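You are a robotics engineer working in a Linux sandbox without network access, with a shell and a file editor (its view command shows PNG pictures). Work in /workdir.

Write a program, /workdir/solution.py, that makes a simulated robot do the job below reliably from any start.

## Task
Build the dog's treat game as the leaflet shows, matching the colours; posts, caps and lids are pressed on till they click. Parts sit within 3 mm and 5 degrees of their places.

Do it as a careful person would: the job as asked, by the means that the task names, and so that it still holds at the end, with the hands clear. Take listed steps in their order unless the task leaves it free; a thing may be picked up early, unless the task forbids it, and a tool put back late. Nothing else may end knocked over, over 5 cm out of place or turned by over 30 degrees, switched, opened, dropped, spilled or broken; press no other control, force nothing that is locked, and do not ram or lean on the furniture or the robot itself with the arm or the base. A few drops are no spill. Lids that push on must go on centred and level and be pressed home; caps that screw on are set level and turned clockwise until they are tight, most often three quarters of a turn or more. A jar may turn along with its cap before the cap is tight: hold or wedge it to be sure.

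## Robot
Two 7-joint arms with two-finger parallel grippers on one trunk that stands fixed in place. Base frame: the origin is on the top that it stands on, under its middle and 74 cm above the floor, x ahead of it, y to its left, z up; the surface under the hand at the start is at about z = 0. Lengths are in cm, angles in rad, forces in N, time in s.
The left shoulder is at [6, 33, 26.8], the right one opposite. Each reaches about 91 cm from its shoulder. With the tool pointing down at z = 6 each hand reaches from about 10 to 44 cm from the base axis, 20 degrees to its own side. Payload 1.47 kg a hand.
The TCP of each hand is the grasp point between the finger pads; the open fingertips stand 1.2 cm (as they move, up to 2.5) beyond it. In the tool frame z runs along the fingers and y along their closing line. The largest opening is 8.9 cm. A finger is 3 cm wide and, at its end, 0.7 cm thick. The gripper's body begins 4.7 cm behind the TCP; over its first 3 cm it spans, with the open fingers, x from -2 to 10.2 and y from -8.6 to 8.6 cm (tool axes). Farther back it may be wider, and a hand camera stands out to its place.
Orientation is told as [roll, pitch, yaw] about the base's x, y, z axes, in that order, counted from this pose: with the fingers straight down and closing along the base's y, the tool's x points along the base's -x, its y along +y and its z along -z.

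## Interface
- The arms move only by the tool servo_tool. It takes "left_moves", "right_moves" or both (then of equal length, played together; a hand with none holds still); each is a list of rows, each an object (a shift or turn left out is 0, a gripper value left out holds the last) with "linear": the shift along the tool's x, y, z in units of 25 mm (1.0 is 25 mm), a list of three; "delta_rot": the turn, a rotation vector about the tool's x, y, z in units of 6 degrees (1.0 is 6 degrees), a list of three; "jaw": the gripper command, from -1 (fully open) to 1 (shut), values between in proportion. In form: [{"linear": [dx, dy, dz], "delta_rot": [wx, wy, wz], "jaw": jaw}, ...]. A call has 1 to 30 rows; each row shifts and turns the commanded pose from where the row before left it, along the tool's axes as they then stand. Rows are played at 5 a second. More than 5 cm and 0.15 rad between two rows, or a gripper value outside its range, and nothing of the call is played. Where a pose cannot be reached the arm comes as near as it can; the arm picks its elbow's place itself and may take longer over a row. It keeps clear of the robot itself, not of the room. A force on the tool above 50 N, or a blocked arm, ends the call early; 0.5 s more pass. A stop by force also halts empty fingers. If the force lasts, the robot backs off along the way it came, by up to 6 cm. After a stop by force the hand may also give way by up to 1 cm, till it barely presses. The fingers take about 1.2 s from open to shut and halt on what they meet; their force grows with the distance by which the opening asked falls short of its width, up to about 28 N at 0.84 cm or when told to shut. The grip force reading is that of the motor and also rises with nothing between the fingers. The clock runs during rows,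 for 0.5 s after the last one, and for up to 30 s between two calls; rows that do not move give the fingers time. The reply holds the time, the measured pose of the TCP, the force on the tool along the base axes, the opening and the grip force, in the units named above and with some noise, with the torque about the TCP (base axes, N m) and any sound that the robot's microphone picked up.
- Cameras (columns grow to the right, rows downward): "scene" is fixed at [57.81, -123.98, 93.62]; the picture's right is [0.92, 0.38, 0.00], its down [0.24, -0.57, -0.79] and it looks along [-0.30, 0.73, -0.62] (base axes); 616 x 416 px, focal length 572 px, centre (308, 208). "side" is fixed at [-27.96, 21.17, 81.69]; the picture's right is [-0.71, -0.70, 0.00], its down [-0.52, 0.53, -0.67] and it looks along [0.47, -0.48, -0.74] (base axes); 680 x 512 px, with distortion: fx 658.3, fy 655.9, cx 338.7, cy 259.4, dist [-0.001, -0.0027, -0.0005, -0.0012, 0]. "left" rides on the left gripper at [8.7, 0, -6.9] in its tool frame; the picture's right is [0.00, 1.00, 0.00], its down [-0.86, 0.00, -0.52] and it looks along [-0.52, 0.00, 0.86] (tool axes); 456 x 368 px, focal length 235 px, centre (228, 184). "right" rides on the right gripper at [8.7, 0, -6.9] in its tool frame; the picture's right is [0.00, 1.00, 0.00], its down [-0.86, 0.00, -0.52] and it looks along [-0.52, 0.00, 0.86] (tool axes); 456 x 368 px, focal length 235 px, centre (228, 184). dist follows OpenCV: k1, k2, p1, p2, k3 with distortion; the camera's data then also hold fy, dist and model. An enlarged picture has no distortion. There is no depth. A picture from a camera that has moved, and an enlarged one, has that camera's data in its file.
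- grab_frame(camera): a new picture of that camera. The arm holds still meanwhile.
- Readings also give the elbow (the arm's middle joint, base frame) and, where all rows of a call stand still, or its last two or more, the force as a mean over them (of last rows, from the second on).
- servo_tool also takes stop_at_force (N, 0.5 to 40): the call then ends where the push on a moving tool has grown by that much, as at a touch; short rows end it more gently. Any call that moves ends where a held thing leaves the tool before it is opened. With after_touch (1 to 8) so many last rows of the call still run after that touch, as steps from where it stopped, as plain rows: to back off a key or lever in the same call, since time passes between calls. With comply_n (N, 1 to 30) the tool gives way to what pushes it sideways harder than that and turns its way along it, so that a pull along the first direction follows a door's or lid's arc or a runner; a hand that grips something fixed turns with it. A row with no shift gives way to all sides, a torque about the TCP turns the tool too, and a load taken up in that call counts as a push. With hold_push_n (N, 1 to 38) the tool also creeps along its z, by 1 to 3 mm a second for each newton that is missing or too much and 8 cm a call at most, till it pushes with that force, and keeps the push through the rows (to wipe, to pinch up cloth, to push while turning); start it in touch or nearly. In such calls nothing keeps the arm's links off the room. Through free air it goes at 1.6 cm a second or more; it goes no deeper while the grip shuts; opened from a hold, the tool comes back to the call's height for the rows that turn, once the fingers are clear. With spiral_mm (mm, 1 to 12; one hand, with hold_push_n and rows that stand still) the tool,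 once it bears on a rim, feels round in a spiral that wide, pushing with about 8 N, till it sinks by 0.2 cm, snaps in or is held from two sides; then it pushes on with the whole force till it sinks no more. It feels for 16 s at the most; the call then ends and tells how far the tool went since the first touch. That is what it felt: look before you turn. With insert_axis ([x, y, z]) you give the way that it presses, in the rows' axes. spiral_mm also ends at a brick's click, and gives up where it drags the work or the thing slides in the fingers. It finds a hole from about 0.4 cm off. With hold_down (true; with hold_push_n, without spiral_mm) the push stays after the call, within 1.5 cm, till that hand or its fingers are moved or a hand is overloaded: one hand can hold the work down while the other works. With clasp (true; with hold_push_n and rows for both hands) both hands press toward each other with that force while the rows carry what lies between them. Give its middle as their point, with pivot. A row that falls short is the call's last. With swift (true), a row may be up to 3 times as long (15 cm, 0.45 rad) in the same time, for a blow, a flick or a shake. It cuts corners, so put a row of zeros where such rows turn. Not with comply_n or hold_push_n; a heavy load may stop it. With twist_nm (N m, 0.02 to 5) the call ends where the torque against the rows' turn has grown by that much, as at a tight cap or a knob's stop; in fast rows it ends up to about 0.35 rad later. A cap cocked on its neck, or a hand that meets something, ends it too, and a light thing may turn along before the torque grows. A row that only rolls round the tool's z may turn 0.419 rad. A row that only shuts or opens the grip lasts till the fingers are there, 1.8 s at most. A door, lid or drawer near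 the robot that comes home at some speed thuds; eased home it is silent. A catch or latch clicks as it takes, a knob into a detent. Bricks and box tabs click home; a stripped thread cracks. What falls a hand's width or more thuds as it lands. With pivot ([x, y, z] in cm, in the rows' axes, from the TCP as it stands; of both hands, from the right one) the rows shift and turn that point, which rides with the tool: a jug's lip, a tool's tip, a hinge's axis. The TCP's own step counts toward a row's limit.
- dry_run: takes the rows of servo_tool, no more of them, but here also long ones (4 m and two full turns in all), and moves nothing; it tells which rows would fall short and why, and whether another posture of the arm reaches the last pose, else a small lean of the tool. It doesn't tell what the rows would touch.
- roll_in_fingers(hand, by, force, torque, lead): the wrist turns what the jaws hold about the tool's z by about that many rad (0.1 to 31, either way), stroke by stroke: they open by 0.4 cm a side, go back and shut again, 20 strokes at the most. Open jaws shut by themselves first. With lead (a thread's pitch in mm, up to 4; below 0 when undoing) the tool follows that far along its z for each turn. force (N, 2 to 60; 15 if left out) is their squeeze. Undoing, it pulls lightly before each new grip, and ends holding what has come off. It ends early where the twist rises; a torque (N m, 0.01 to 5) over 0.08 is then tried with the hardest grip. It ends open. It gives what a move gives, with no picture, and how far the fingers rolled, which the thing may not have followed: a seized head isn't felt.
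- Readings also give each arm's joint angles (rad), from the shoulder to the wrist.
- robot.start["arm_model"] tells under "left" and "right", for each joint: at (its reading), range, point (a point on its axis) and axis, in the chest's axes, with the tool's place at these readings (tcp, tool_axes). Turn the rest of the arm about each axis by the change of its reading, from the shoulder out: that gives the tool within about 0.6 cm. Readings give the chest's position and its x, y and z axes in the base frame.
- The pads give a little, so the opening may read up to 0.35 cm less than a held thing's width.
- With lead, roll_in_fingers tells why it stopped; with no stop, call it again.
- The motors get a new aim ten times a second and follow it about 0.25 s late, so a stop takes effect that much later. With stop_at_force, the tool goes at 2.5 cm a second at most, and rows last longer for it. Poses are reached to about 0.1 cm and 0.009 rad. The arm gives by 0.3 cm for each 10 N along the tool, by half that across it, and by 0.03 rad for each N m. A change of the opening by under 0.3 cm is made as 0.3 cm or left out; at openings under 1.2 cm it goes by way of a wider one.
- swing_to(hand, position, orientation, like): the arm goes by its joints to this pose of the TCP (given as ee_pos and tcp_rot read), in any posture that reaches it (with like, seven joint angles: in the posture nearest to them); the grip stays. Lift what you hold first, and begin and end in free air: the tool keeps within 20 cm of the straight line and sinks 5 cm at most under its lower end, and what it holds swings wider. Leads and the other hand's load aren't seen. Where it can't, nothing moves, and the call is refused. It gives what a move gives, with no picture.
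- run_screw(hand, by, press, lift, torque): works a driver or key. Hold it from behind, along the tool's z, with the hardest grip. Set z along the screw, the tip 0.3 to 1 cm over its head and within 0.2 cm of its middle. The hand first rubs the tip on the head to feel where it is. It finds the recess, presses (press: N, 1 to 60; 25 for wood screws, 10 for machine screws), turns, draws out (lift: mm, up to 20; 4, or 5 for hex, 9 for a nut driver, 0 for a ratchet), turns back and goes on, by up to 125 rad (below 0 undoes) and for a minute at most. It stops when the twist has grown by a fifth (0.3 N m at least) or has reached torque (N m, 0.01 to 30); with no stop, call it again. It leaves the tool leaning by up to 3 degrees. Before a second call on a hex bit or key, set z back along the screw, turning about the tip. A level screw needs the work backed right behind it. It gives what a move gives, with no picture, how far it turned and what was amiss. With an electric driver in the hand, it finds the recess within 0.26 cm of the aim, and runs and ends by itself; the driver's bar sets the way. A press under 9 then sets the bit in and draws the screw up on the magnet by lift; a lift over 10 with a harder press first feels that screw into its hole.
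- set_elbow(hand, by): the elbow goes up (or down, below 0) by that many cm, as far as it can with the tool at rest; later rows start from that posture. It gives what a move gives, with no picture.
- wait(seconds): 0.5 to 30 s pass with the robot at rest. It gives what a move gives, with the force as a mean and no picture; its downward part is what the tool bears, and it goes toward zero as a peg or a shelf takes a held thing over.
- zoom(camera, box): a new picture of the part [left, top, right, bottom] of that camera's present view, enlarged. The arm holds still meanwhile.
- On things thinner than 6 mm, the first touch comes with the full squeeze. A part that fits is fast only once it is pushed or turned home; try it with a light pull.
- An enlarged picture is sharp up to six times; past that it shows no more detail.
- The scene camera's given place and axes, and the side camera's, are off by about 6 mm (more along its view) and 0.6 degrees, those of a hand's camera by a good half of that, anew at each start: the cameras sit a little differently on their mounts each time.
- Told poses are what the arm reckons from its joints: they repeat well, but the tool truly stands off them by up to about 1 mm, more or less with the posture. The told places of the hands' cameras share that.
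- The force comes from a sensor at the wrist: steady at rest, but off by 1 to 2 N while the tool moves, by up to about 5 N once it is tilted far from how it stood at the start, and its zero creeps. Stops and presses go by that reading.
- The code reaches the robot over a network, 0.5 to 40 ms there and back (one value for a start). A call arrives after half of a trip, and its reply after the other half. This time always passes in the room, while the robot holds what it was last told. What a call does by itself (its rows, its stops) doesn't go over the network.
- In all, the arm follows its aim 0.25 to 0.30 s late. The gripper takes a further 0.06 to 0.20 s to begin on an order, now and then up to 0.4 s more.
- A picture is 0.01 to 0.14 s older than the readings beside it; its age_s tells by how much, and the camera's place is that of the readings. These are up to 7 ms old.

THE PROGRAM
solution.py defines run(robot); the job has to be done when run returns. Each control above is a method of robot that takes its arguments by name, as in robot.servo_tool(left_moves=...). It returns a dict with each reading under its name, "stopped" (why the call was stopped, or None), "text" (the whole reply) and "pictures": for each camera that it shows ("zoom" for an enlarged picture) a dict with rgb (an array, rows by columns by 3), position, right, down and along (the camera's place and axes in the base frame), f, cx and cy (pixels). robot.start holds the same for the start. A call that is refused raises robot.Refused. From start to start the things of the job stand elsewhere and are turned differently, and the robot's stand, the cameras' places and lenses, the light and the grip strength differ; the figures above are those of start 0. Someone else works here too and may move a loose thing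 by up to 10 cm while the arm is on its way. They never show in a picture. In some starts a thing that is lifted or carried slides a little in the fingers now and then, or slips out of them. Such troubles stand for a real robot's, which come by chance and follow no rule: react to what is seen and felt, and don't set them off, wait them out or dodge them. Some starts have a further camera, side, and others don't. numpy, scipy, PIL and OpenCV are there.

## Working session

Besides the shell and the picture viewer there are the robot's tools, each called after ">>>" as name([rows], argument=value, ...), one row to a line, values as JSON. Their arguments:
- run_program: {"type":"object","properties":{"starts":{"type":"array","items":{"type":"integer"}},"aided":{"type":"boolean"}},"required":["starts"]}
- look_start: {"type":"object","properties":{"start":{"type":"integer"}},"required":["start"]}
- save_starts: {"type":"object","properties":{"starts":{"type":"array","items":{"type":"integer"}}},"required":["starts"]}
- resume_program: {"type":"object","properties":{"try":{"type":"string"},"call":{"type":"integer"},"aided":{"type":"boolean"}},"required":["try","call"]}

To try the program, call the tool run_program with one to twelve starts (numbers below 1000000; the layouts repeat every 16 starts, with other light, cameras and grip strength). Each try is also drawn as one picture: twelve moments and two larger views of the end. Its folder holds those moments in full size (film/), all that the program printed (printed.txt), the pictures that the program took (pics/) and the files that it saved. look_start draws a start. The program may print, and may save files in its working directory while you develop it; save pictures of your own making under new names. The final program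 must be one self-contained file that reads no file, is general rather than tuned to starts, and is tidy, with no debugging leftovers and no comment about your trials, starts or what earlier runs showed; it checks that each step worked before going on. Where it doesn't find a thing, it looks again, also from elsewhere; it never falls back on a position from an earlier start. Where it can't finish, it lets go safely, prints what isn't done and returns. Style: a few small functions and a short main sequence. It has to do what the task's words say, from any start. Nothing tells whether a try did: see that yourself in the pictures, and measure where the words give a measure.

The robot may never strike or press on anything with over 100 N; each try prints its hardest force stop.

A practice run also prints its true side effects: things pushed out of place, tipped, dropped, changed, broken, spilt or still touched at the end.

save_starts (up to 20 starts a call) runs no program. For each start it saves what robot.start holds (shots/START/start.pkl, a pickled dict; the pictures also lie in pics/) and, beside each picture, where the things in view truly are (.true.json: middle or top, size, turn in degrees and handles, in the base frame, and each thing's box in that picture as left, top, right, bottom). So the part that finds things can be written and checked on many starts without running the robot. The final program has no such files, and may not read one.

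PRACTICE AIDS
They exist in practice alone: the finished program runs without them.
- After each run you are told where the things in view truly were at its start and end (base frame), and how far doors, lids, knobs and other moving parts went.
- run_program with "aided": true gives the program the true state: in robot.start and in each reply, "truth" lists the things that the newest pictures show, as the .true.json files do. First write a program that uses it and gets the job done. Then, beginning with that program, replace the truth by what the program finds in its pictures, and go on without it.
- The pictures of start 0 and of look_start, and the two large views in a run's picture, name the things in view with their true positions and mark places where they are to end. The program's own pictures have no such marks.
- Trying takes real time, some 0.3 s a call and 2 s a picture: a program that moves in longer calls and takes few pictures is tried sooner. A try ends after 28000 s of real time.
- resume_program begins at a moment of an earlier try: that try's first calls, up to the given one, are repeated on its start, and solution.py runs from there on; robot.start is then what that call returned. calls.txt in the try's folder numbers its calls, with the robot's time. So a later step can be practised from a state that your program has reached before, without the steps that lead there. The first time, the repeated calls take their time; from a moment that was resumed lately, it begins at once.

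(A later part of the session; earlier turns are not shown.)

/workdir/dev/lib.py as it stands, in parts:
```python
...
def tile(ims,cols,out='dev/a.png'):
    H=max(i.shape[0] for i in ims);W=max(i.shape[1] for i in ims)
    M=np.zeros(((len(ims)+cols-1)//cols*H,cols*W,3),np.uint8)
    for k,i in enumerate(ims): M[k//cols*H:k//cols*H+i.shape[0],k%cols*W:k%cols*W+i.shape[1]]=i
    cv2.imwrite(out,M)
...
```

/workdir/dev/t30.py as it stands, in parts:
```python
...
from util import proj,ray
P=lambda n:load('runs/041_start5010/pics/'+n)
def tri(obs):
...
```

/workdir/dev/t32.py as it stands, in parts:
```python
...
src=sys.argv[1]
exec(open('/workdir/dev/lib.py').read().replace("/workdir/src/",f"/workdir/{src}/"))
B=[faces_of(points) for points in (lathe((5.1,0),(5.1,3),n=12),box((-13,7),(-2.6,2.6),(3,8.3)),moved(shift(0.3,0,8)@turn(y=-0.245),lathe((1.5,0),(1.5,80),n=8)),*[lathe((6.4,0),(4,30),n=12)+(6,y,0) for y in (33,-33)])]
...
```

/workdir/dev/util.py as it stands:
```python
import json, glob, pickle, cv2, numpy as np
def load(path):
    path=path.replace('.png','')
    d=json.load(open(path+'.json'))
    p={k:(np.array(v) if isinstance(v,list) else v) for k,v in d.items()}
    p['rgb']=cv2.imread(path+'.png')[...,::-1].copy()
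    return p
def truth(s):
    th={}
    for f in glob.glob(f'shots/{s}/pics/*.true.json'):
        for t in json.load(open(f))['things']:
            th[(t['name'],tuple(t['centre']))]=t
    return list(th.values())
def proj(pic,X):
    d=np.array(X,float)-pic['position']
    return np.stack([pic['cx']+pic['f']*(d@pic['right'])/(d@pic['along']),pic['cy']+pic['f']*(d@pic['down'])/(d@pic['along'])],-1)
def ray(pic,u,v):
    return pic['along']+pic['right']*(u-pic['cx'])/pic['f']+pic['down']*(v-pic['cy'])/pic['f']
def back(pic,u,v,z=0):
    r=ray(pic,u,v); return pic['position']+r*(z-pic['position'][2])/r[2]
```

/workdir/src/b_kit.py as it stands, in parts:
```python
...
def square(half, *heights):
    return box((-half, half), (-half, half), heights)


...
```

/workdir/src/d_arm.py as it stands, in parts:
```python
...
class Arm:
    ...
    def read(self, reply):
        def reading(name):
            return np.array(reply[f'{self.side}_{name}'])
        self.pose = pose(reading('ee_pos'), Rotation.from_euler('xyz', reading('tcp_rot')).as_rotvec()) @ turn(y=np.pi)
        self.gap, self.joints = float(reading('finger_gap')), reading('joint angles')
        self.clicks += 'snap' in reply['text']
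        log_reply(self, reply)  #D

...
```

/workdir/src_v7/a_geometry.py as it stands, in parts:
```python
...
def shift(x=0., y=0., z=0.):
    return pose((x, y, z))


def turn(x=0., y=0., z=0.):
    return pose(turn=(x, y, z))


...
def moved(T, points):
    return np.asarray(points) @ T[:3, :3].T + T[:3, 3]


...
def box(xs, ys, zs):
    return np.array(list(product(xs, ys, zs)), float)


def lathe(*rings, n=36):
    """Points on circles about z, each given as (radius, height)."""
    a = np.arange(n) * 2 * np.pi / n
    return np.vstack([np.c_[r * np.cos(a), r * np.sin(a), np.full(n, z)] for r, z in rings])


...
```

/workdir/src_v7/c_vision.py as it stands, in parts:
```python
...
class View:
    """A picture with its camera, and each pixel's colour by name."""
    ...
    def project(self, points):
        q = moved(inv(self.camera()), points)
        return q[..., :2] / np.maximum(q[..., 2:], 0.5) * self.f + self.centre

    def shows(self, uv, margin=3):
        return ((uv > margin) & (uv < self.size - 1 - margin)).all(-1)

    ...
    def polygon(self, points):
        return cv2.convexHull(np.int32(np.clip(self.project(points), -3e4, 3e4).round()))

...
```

```bash
cd /workdir && python3 -c "
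import cv2,numpy as np
ims=[cv2.imread(f'runs/049_start13/fit{n:03d}.jpg') for n in (18,19,20,22)]
print([i.shape for i in ims])
W=max(i.shape[1] for i in ims)
ims=[cv2.resize(i,(int(i.shape[1]*330/i.shape[0]),330)) for i in ims]
M=np.zeros((660,1700,3),np.uint8)
M[:330,:ims[0].shape[1]]=ims[0]; M[:330,1260:1260+ims[1].shape[1]]=ims[1]
M[330:,:ims[3].shape[1]]=ims[3]; M[330:,1260:1260+ims[2].shape[1]]=ims[2]
cv2.imwrite('dev/a.png',M)"; cut -c1-220 runs/049_start14/log.txt | grep -v '^   search' | grep -v '^find [a-z]* \(cap\|lid\|cup\)' | head -90
```

```text
[(368, 456, 3), (368, 456, 3), (368, 456, 3), (368, 456, 3)]
fit#1 t=54.0 board 0.88 [ 23.83 -26.22   1.32] -91.93
fit#2 t=82.2 board 0.97 [ 24.02 -26.51   1.5 ] -91.59
mount [ 0.13  0.07 -0.23] [-0.07  0.26 -0.24]
find red post 0.96 [12.41  9.9   6.04]
find yellow post 0.65 [ 9.36 -6.22  6.06]
find blue post 0.93 [15.05 -7.16  6.04]
find tube 0.65 [ 13.97 -62.53   5.05]
find tube 0.69 [ 16.6  -48.63   5.08]
===== red post
   dry 25 right hand would fall short: row 11, 12 (row 11: the arm would meet the other arm; short by 8.7 cm and 0.0 rad; another posture of the arm reaches the last pose)
   dry 11 right hand would fall short: row 11 (row 11: the arm would meet the other arm; short by 8.7 cm and 0.0 rad; another posture of the arm reaches the last pose)
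no reach right 0.12 [43.38  1.42 11.48  0.26  0.    0.  ] [27.42  0.62 12.34 -0.65 -0.   -0.  ] True
plan red post right 0.51 build [43.38  1.42 11.48 -1.31 -0.    0.  ] [27.42  0.62 12.34  0.92  0.   -0.  ]
find red post 0.96 [12.43  9.91  5.94]
find yellow post 0.89 [ 9.25 -6.34  6.  ]
orient red post [-0.07  0.17 -0.01  0.  ]
fit#3 t=99.3 red post 0.96 [12.41  9.91  5.99] 97.14
plan red post right -9.58 build [43.39  1.42 11.43 -1.3  -0.    0.  ] [27.42  0.62 12.34 -0.65 -0.   -0.  ]
last look 0.96 0.14
   ! t=111.9  ['heard: thud']
DROP red post 2 [12.45  9.92 25.81]
TROUBLE 1 t=114.3 red post test drop
fit#4 t=127.3 board 0.83 [ 23.92 -26.56   1.55] -91.46
orient red post [-0.   -0.1   0.12  0.2 ]
fit#5 t=145.5 red post 0.75 [7.63 4.97 4.39] -135.48 [10.7   9.35  1.66][  66.85   38.46 -113.94]
    truth red post [ 0.03 -0.13  0.29] 64 63
error red post [-21.48 -21.06  -2.43] [ 15.46  62.44 -34.61]
===== red post
plan red post left 21.27 stand [27.99 -1.51  5.29 -0.71 -0.06  0.05] [36.   -0.6   6.35 -1.3  -1.06 -0.29]
find red post 0.45 [7.86 5.13 4.11]
TROUBLE 2 t=167.3 red post it is not where it was
fit#6 t=182.0 board 0.97 [ 23.79 -26.44   1.4 ] -91.52
orient red post [-0.01 -0.11  0.03  0.24]
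fit#7 t=197.8 red post 0.75 [7.39 5.11 4.16] -151.81 [10.5   9.6   1.66][  68.1    45.27 -118.38]
    truth red post [-0.21 -0.09  0.06] 65 65
find yellow post 0.93 [ 9.17 -6.06  6.02]
find blue post 0.97 [14.94 -6.95  6.04]
error red post [-21.5  -21.27  -2.86] [ 12.9   66.19 -39.74]
===== red post
plan red post left 28.95 stand [28.09 -1.52  5.23 -0.76 -0.04  0.24] [36.   -0.6   6.51 -1.3  -0.95 -0.26]
find red post 0.24 [7.79 5.16 4.08]
TROUBLE 3 t=208.7 red post it is not where it was
fit#8 t=223.6 board 0.97 [ 23.8  -26.43   1.4 ] -91.51
orient red post [-0.01 -0.11  0.02  0.27]
fit#9 t=237.5 red post 0.74 [7.58 5.15 4.39] -150.50 [10.49  9.63  1.66][  64.3    45.39 -119.36]
    truth red post [-0.12 -0.05  0.29] 65 63
find yellow post 0.91 [ 9.19 -6.07  6.03]
find blue post 0.97 [14.94 -6.98  6.03]
error red post [-21.53 -21.07  -2.55] [ 10.53  64.02 -39.81]
===== red post
plan red post left 16.52 stand [27.93 -1.5   5.44 -0.75 -0.15  0.14] [36.   -0.6   6.36 -1.3  -1.05 -0.29]
find red post 0.51 [7.87 5.28 4.25]
orient red post [-0.04 -0.03 -0.03  0.  ]
fit#10 t=248.0 red post 0.52 [7.89 5.36 4.3 ] 140.61
plan red post left 23.96 stand [24.43 -1.38  3.52  2.32 -0.52 -0.19] [36.   -0.6  10.56 -1.3  -1.01 -0.28]
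find red post 0.83 [7.63 5.14 4.28]
orient red post [-0.01 -0.06  0.    0.12]
fit#11 t=261.7 red post 0.85 [7.59 5.07 4.29] -150.81
plan red post left 16.71 stand [28.   -1.5   5.42 -0.76 -0.15  0.14] [36.   -0.6   6.36 -1.3  -1.05 -0.29]
find red post 0.51 [7.9  5.29 4.23]
orient red post [-0.03 -0.04 -0.02  0.  ]
fit#12 t=275.8 red post 0.51 [7.94 5.39 4.28] 140.94
plan red post left 23.87 stand [24.39 -1.38  3.52  2.32 -0.52 -0.19] [36.   -0.6  10.58 -1.3  -1.01 -0.28]
find red post 0.86 [7.7  5.17 4.25]
orient red post [-0.   -0.06  0.    0.12]
fit#13 t=289.6 red post 0.85 [7.65 5.11 4.27] -150.51
plan red post left 16.37 stand [27.96 -1.5   5.39 -0.75 -0.15  0.14] [36.   -0.6   6.35 -1.3  -1.06 -0.29]
TROUBLE 4 t=289.6 red post it was not made out
fit#14 t=307.5 board 0.97 [ 23.78 -26.43   1.4 ] -91.51
orient red post [-0.01 -0.12  0.03  0.12]
fit#15 t=323.5 red post 0.75 [7.53 5.27 4.1 ] -152.55 [10.57  9.83  1.66][  67.9    46.61 -117.69]
    truth red post [-0.27 -0.03  0.1 ] 66 66
find yellow post 0.89 [ 9.19 -6.06  6.04]
find blue post 0.97 [14.94 -6.99  6.03]
error red post [-21.65 -21.1   -2.87] [ 11.94  66.89 -39.32]
===== red post
plan red post left 26.02 stand [27.95 -1.51  5.19 -0.75 -0.05  0.25] [36.   -0.6   6.5  -1.3  -0.96 -0.27]
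find red post 0.29 [7.94 5.34 4.02]
TROUBLE 5 t=334.3 red post it is not where it was
fit#16 t=349.0 board 0.97 [ 23.8  -26.44   1.41] -91.52
orient red post [-0.01 -0.11  0.02  0.14]
fit#17 t=363.2 red post 0.75 [7.58 5.31 4.07] -153.81 [10.66  9.9   1.74][  69.02   47.29 -117.21]
    truth red post [-0.32 -0.09  0.07] 66 67
find yellow post 0.97 [ 9.19 -6.09  6.06]
find blue post 0.97 [14.95 -7.    6.03]
error red post [-21.7  -21.09  -2.93] [ 12.18  68.07 -39.27]
===== red post
plan red post left 25.42 stand [27.91 -1.51  5.1  -0.76 -0.05  0.25] [36.   -0.6   6.47 -1.3  -0.98 -0.27]
find red post 0.27 [7.93 5.34 3.93]
TROUBLE 6 t=374.4 red post it is not where it was
```

View /workdir/dev/a.png

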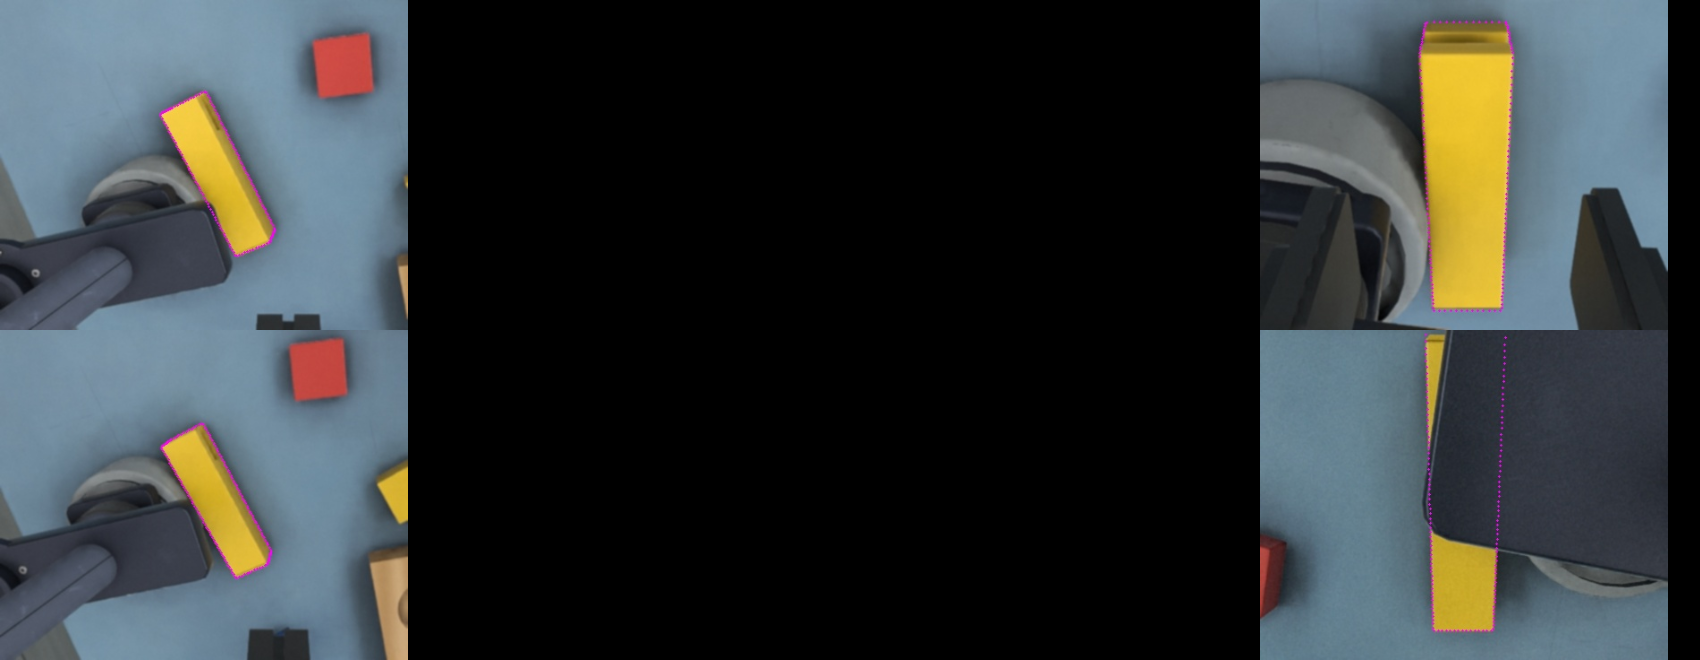

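```bash
cd /workdir && ls runs/049_start13/film | head -20; ls runs/049_start13/pics | head -20; ls shots/13/pics; python3 -c "
import cv2,numpy as np,glob
a=cv2.imread('shots/13/pics/000_scene.png'); 
fs=sorted(glob.glob('shots/*/pics/000_side.png')); print(fs)
b=cv2.imread(fs[0])
M=np.zeros((900,1900,3),np.uint8)
a=cv2.resize(a[60:330,100:400],None,fx=3.3,fy=3.3,interpolation=cv2.INTER_CUBIC); M[:a.shape[0],:a.shape[1]]=a
b=cv2.resize(b,None,fx=1.3,fy=1.3); M[:b.shape[0],1000:1000+b.shape[1]]=b
cv2.imwrite('dev/a.png',M)"
```

```text
00_0s.png
01_55s.png
02_105s.png
03_171s.png
04_272s.png
05_419s.png
06_645s.png
07_801s.png
08_999s.png
09_1250s.png
10_1545s.png
11_1833s.png
000_left.json
000_left.png
000_right.json
000_right.png
000_scene.json
000_scene.png
000_side.json
000_side.png
012_left.json
012_left.png
019_right.json
019_right.png
020_scene.json
020_scene.png
021_side.json
021_side.png
026_right.json
026_right.png
030_right.json
030_right.png
000_left.json
000_left.png
000_left.true.json
000_right.json
000_right.png
000_right.true.json
000_scene.json
000_scene.png
000_scene.true.json
000_side.json
000_side.png
000_side.true.json
['shots/0/pics/000_side.png', 'shots/1/pics/000_side.png', 'shots/10/pics/000_side.png', 'shots/100/pics/000_side.png', 'shots/1003/pics/000_side.png', 'shots/11/pics/000_side.png', 'shots/12/pics/000_side.png', 'shots/13/pics/000_side.png', 'shots/14/pics/000_side.png', 'shots/15/pics/000_side.png', 'shots/16/pics/000_side.png', 'shots/17/pics/000_side.png', 'shots/19/pics/000_side.png', 'shots/2/pics/000_side.png', 'shots/3/pics/000_side.png', 'shots/35/pics/000_side.png', 'shots/4/pics/000_side.png', 'shots/5/pics/000_side.png', 'shots/5000/pics/000_side.png', 'shots/6/pics/000_side.png', 'shots/7/pics/000_side.png', 'shots/77777/pics/000_side.png',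 'shots/8/pics/000_side.png', 'shots/9/pics/000_side.png']
```

View /workdir/dev/a.png

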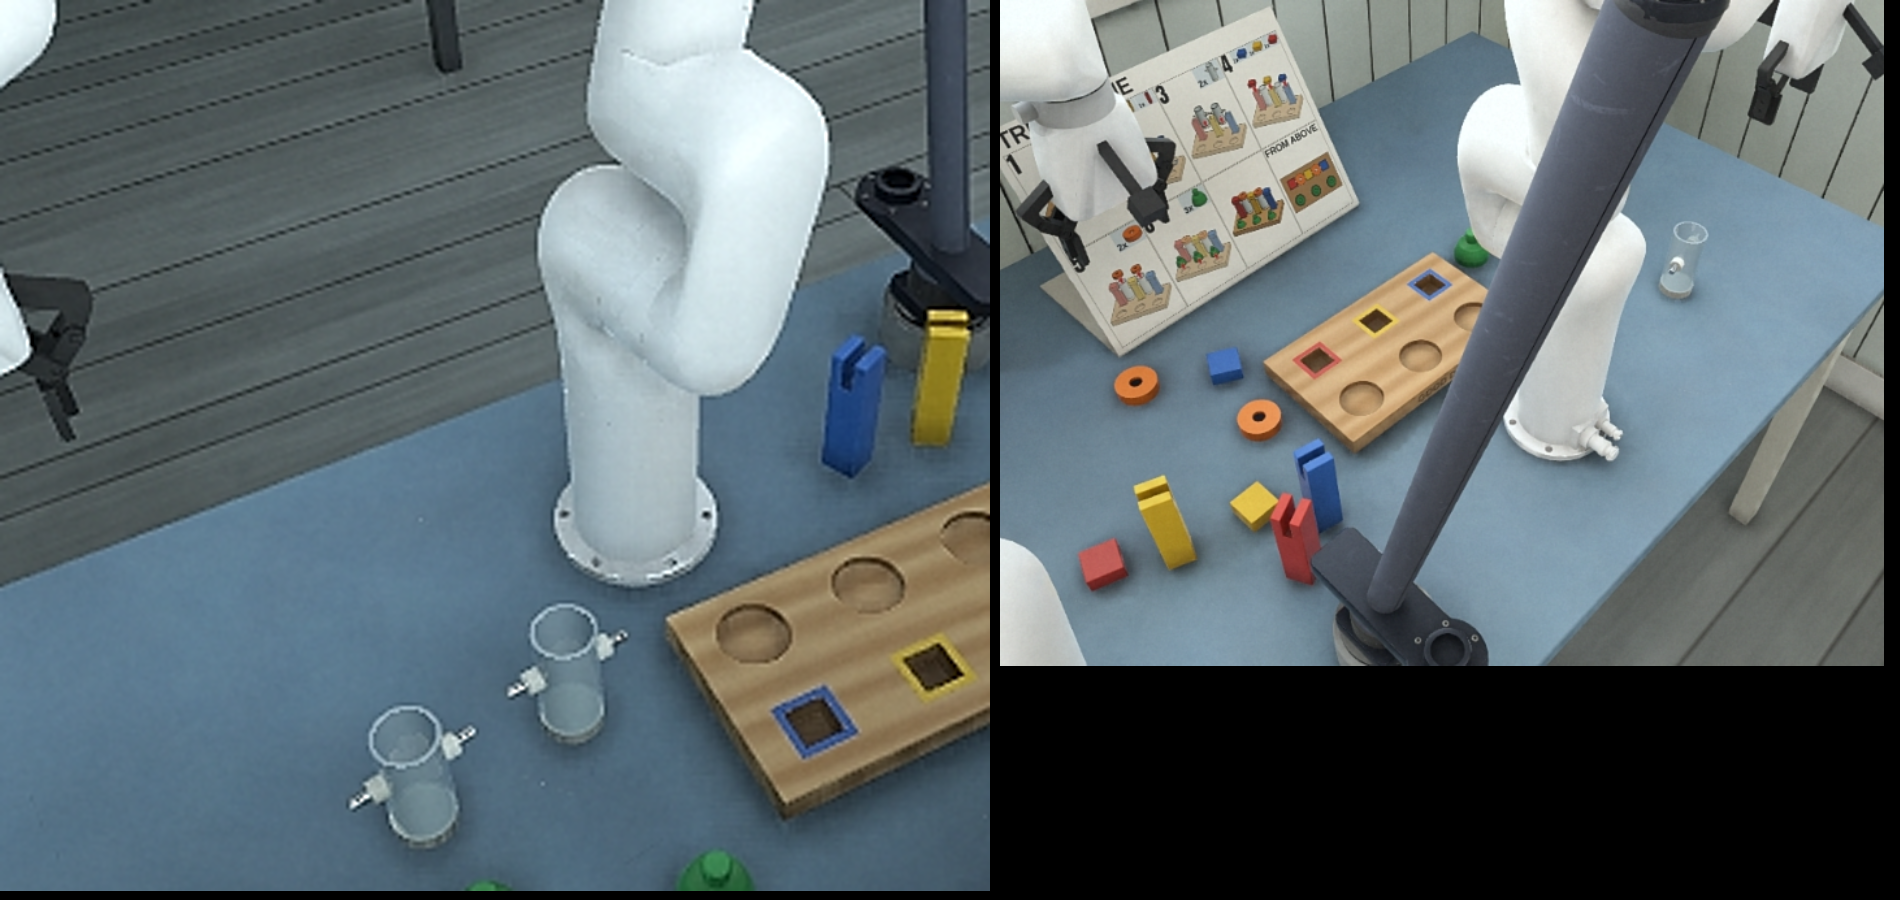

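```bash
cd /workdir && cat > dev/t40.py <<'EOF'
exec(open('/workdir/dev/lib.py').read())
import sys
shapes=[lathe((5.1, 0), (5.1, 3), n=12), box((-13, 7), (-2.6, 2.6), (7, 8.3)), square(3,3,7),
    moved(shift(0.3, 0, 8) @ turn(y=-0.245), lathe((1.5, 0), (1.5, 20), n=8))]
ims=[]
for d in ('runs/049_start13','runs/049_start14'):
  n=0;last=None
  for f in sorted(glob.glob(d+'/pics/*[t].png')):
    p=load(f); v=View(p); uv=v.project(np.array([[3,0,5.]]))
    if v.shows(uv,60).all() and norm(v.told[:3,3]-(3,0,5))<30 and all(norm(v.told[:3,3]-l)>9 for l in (last or [])):
        last=(last or [])+[v.told[:3,3]]
        im=np.clip(v.rgb*1.3,0,255).astype(np.uint8)[...,::-1].copy()
        for s in shapes: cv2.polylines(im,[v.polygon(s)],True,(255,0,255),1)
        cv2.putText(im,f[-13:]+str(v.told[:3,3].round()),(5,15),0,0.45,(0,255,255),1); ims.append(im)
print(len(ims)); tile(ims[:12],4)
EOF
python3 dev/t40.py
```

```text
8
```

View /workdir/dev/a.png

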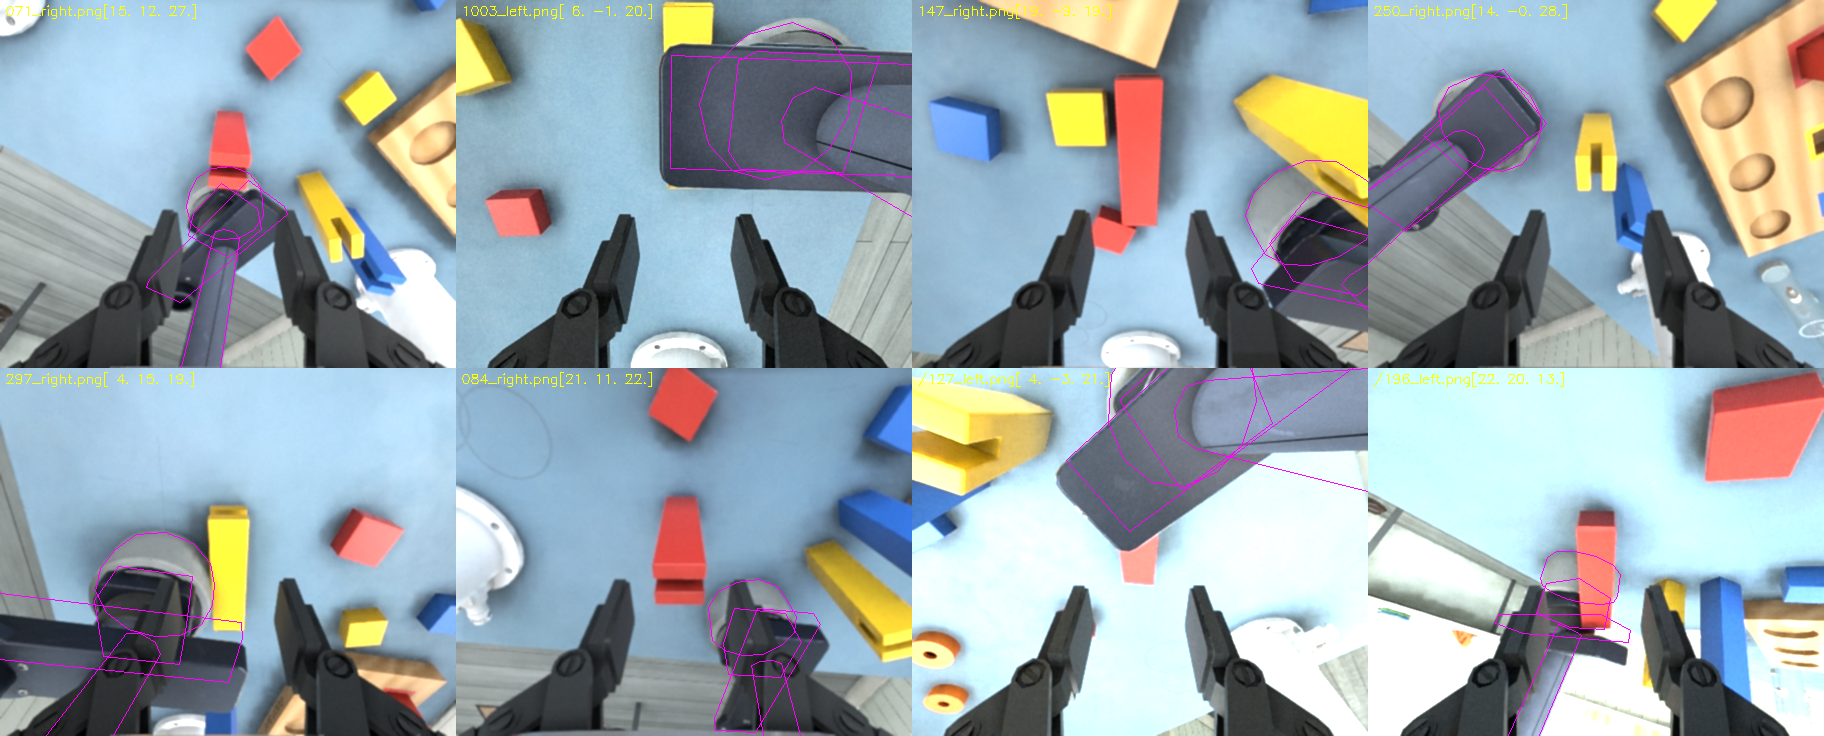

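```bash
cd /workdir && cat > dev/t40.py <<'EOF'
exec(open('/workdir/dev/lib.py').read())
import sys
shapes=[lathe((5.0, 0), (5.0, 4.5), n=12), box((-15, 7), (-2.6, 2.6), (9, 10.3)), square(3,4.5,9),
    moved(shift(-1, 0, 10) @ turn(y=-0.22), lathe((1.5, 0), (1.5, 20), n=8))]
ims=[]
for d in ('runs/049_start13','runs/049_start14','runs/041_start5010','runs/049_start4','runs/049_start9'):
  n=0;last=None
  for f in sorted(glob.glob(d+'/pics/*[t].png')):
    p=load(f); v=View(p); uv=v.project(np.array([[3,0,8.]]))
    if v.shows(uv,50).all() and norm(v.told[:3,3]-(3,0,5))<30 and all(norm(v.told[:3,3]-l)>11 for l in (last or [])) and len(last or [])<3:
        last=(last or [])+[v.told[:3,3]]
        im=np.clip(v.rgb*1.3,0,255).astype(np.uint8)[...,::-1].copy()
        for s in shapes: cv2.polylines(im,[v.polygon(s)],True,(255,0,255),1)
        cv2.putText(im,d[-4:]+f[-13:]+str(v.told[:3,3].round()),(5,15),0,0.45,(0,255,255),1); ims.append(im)
print(len(ims)); tile(ims[:12],4)
EOF
python3 dev/t40.py
```

```text
12
```

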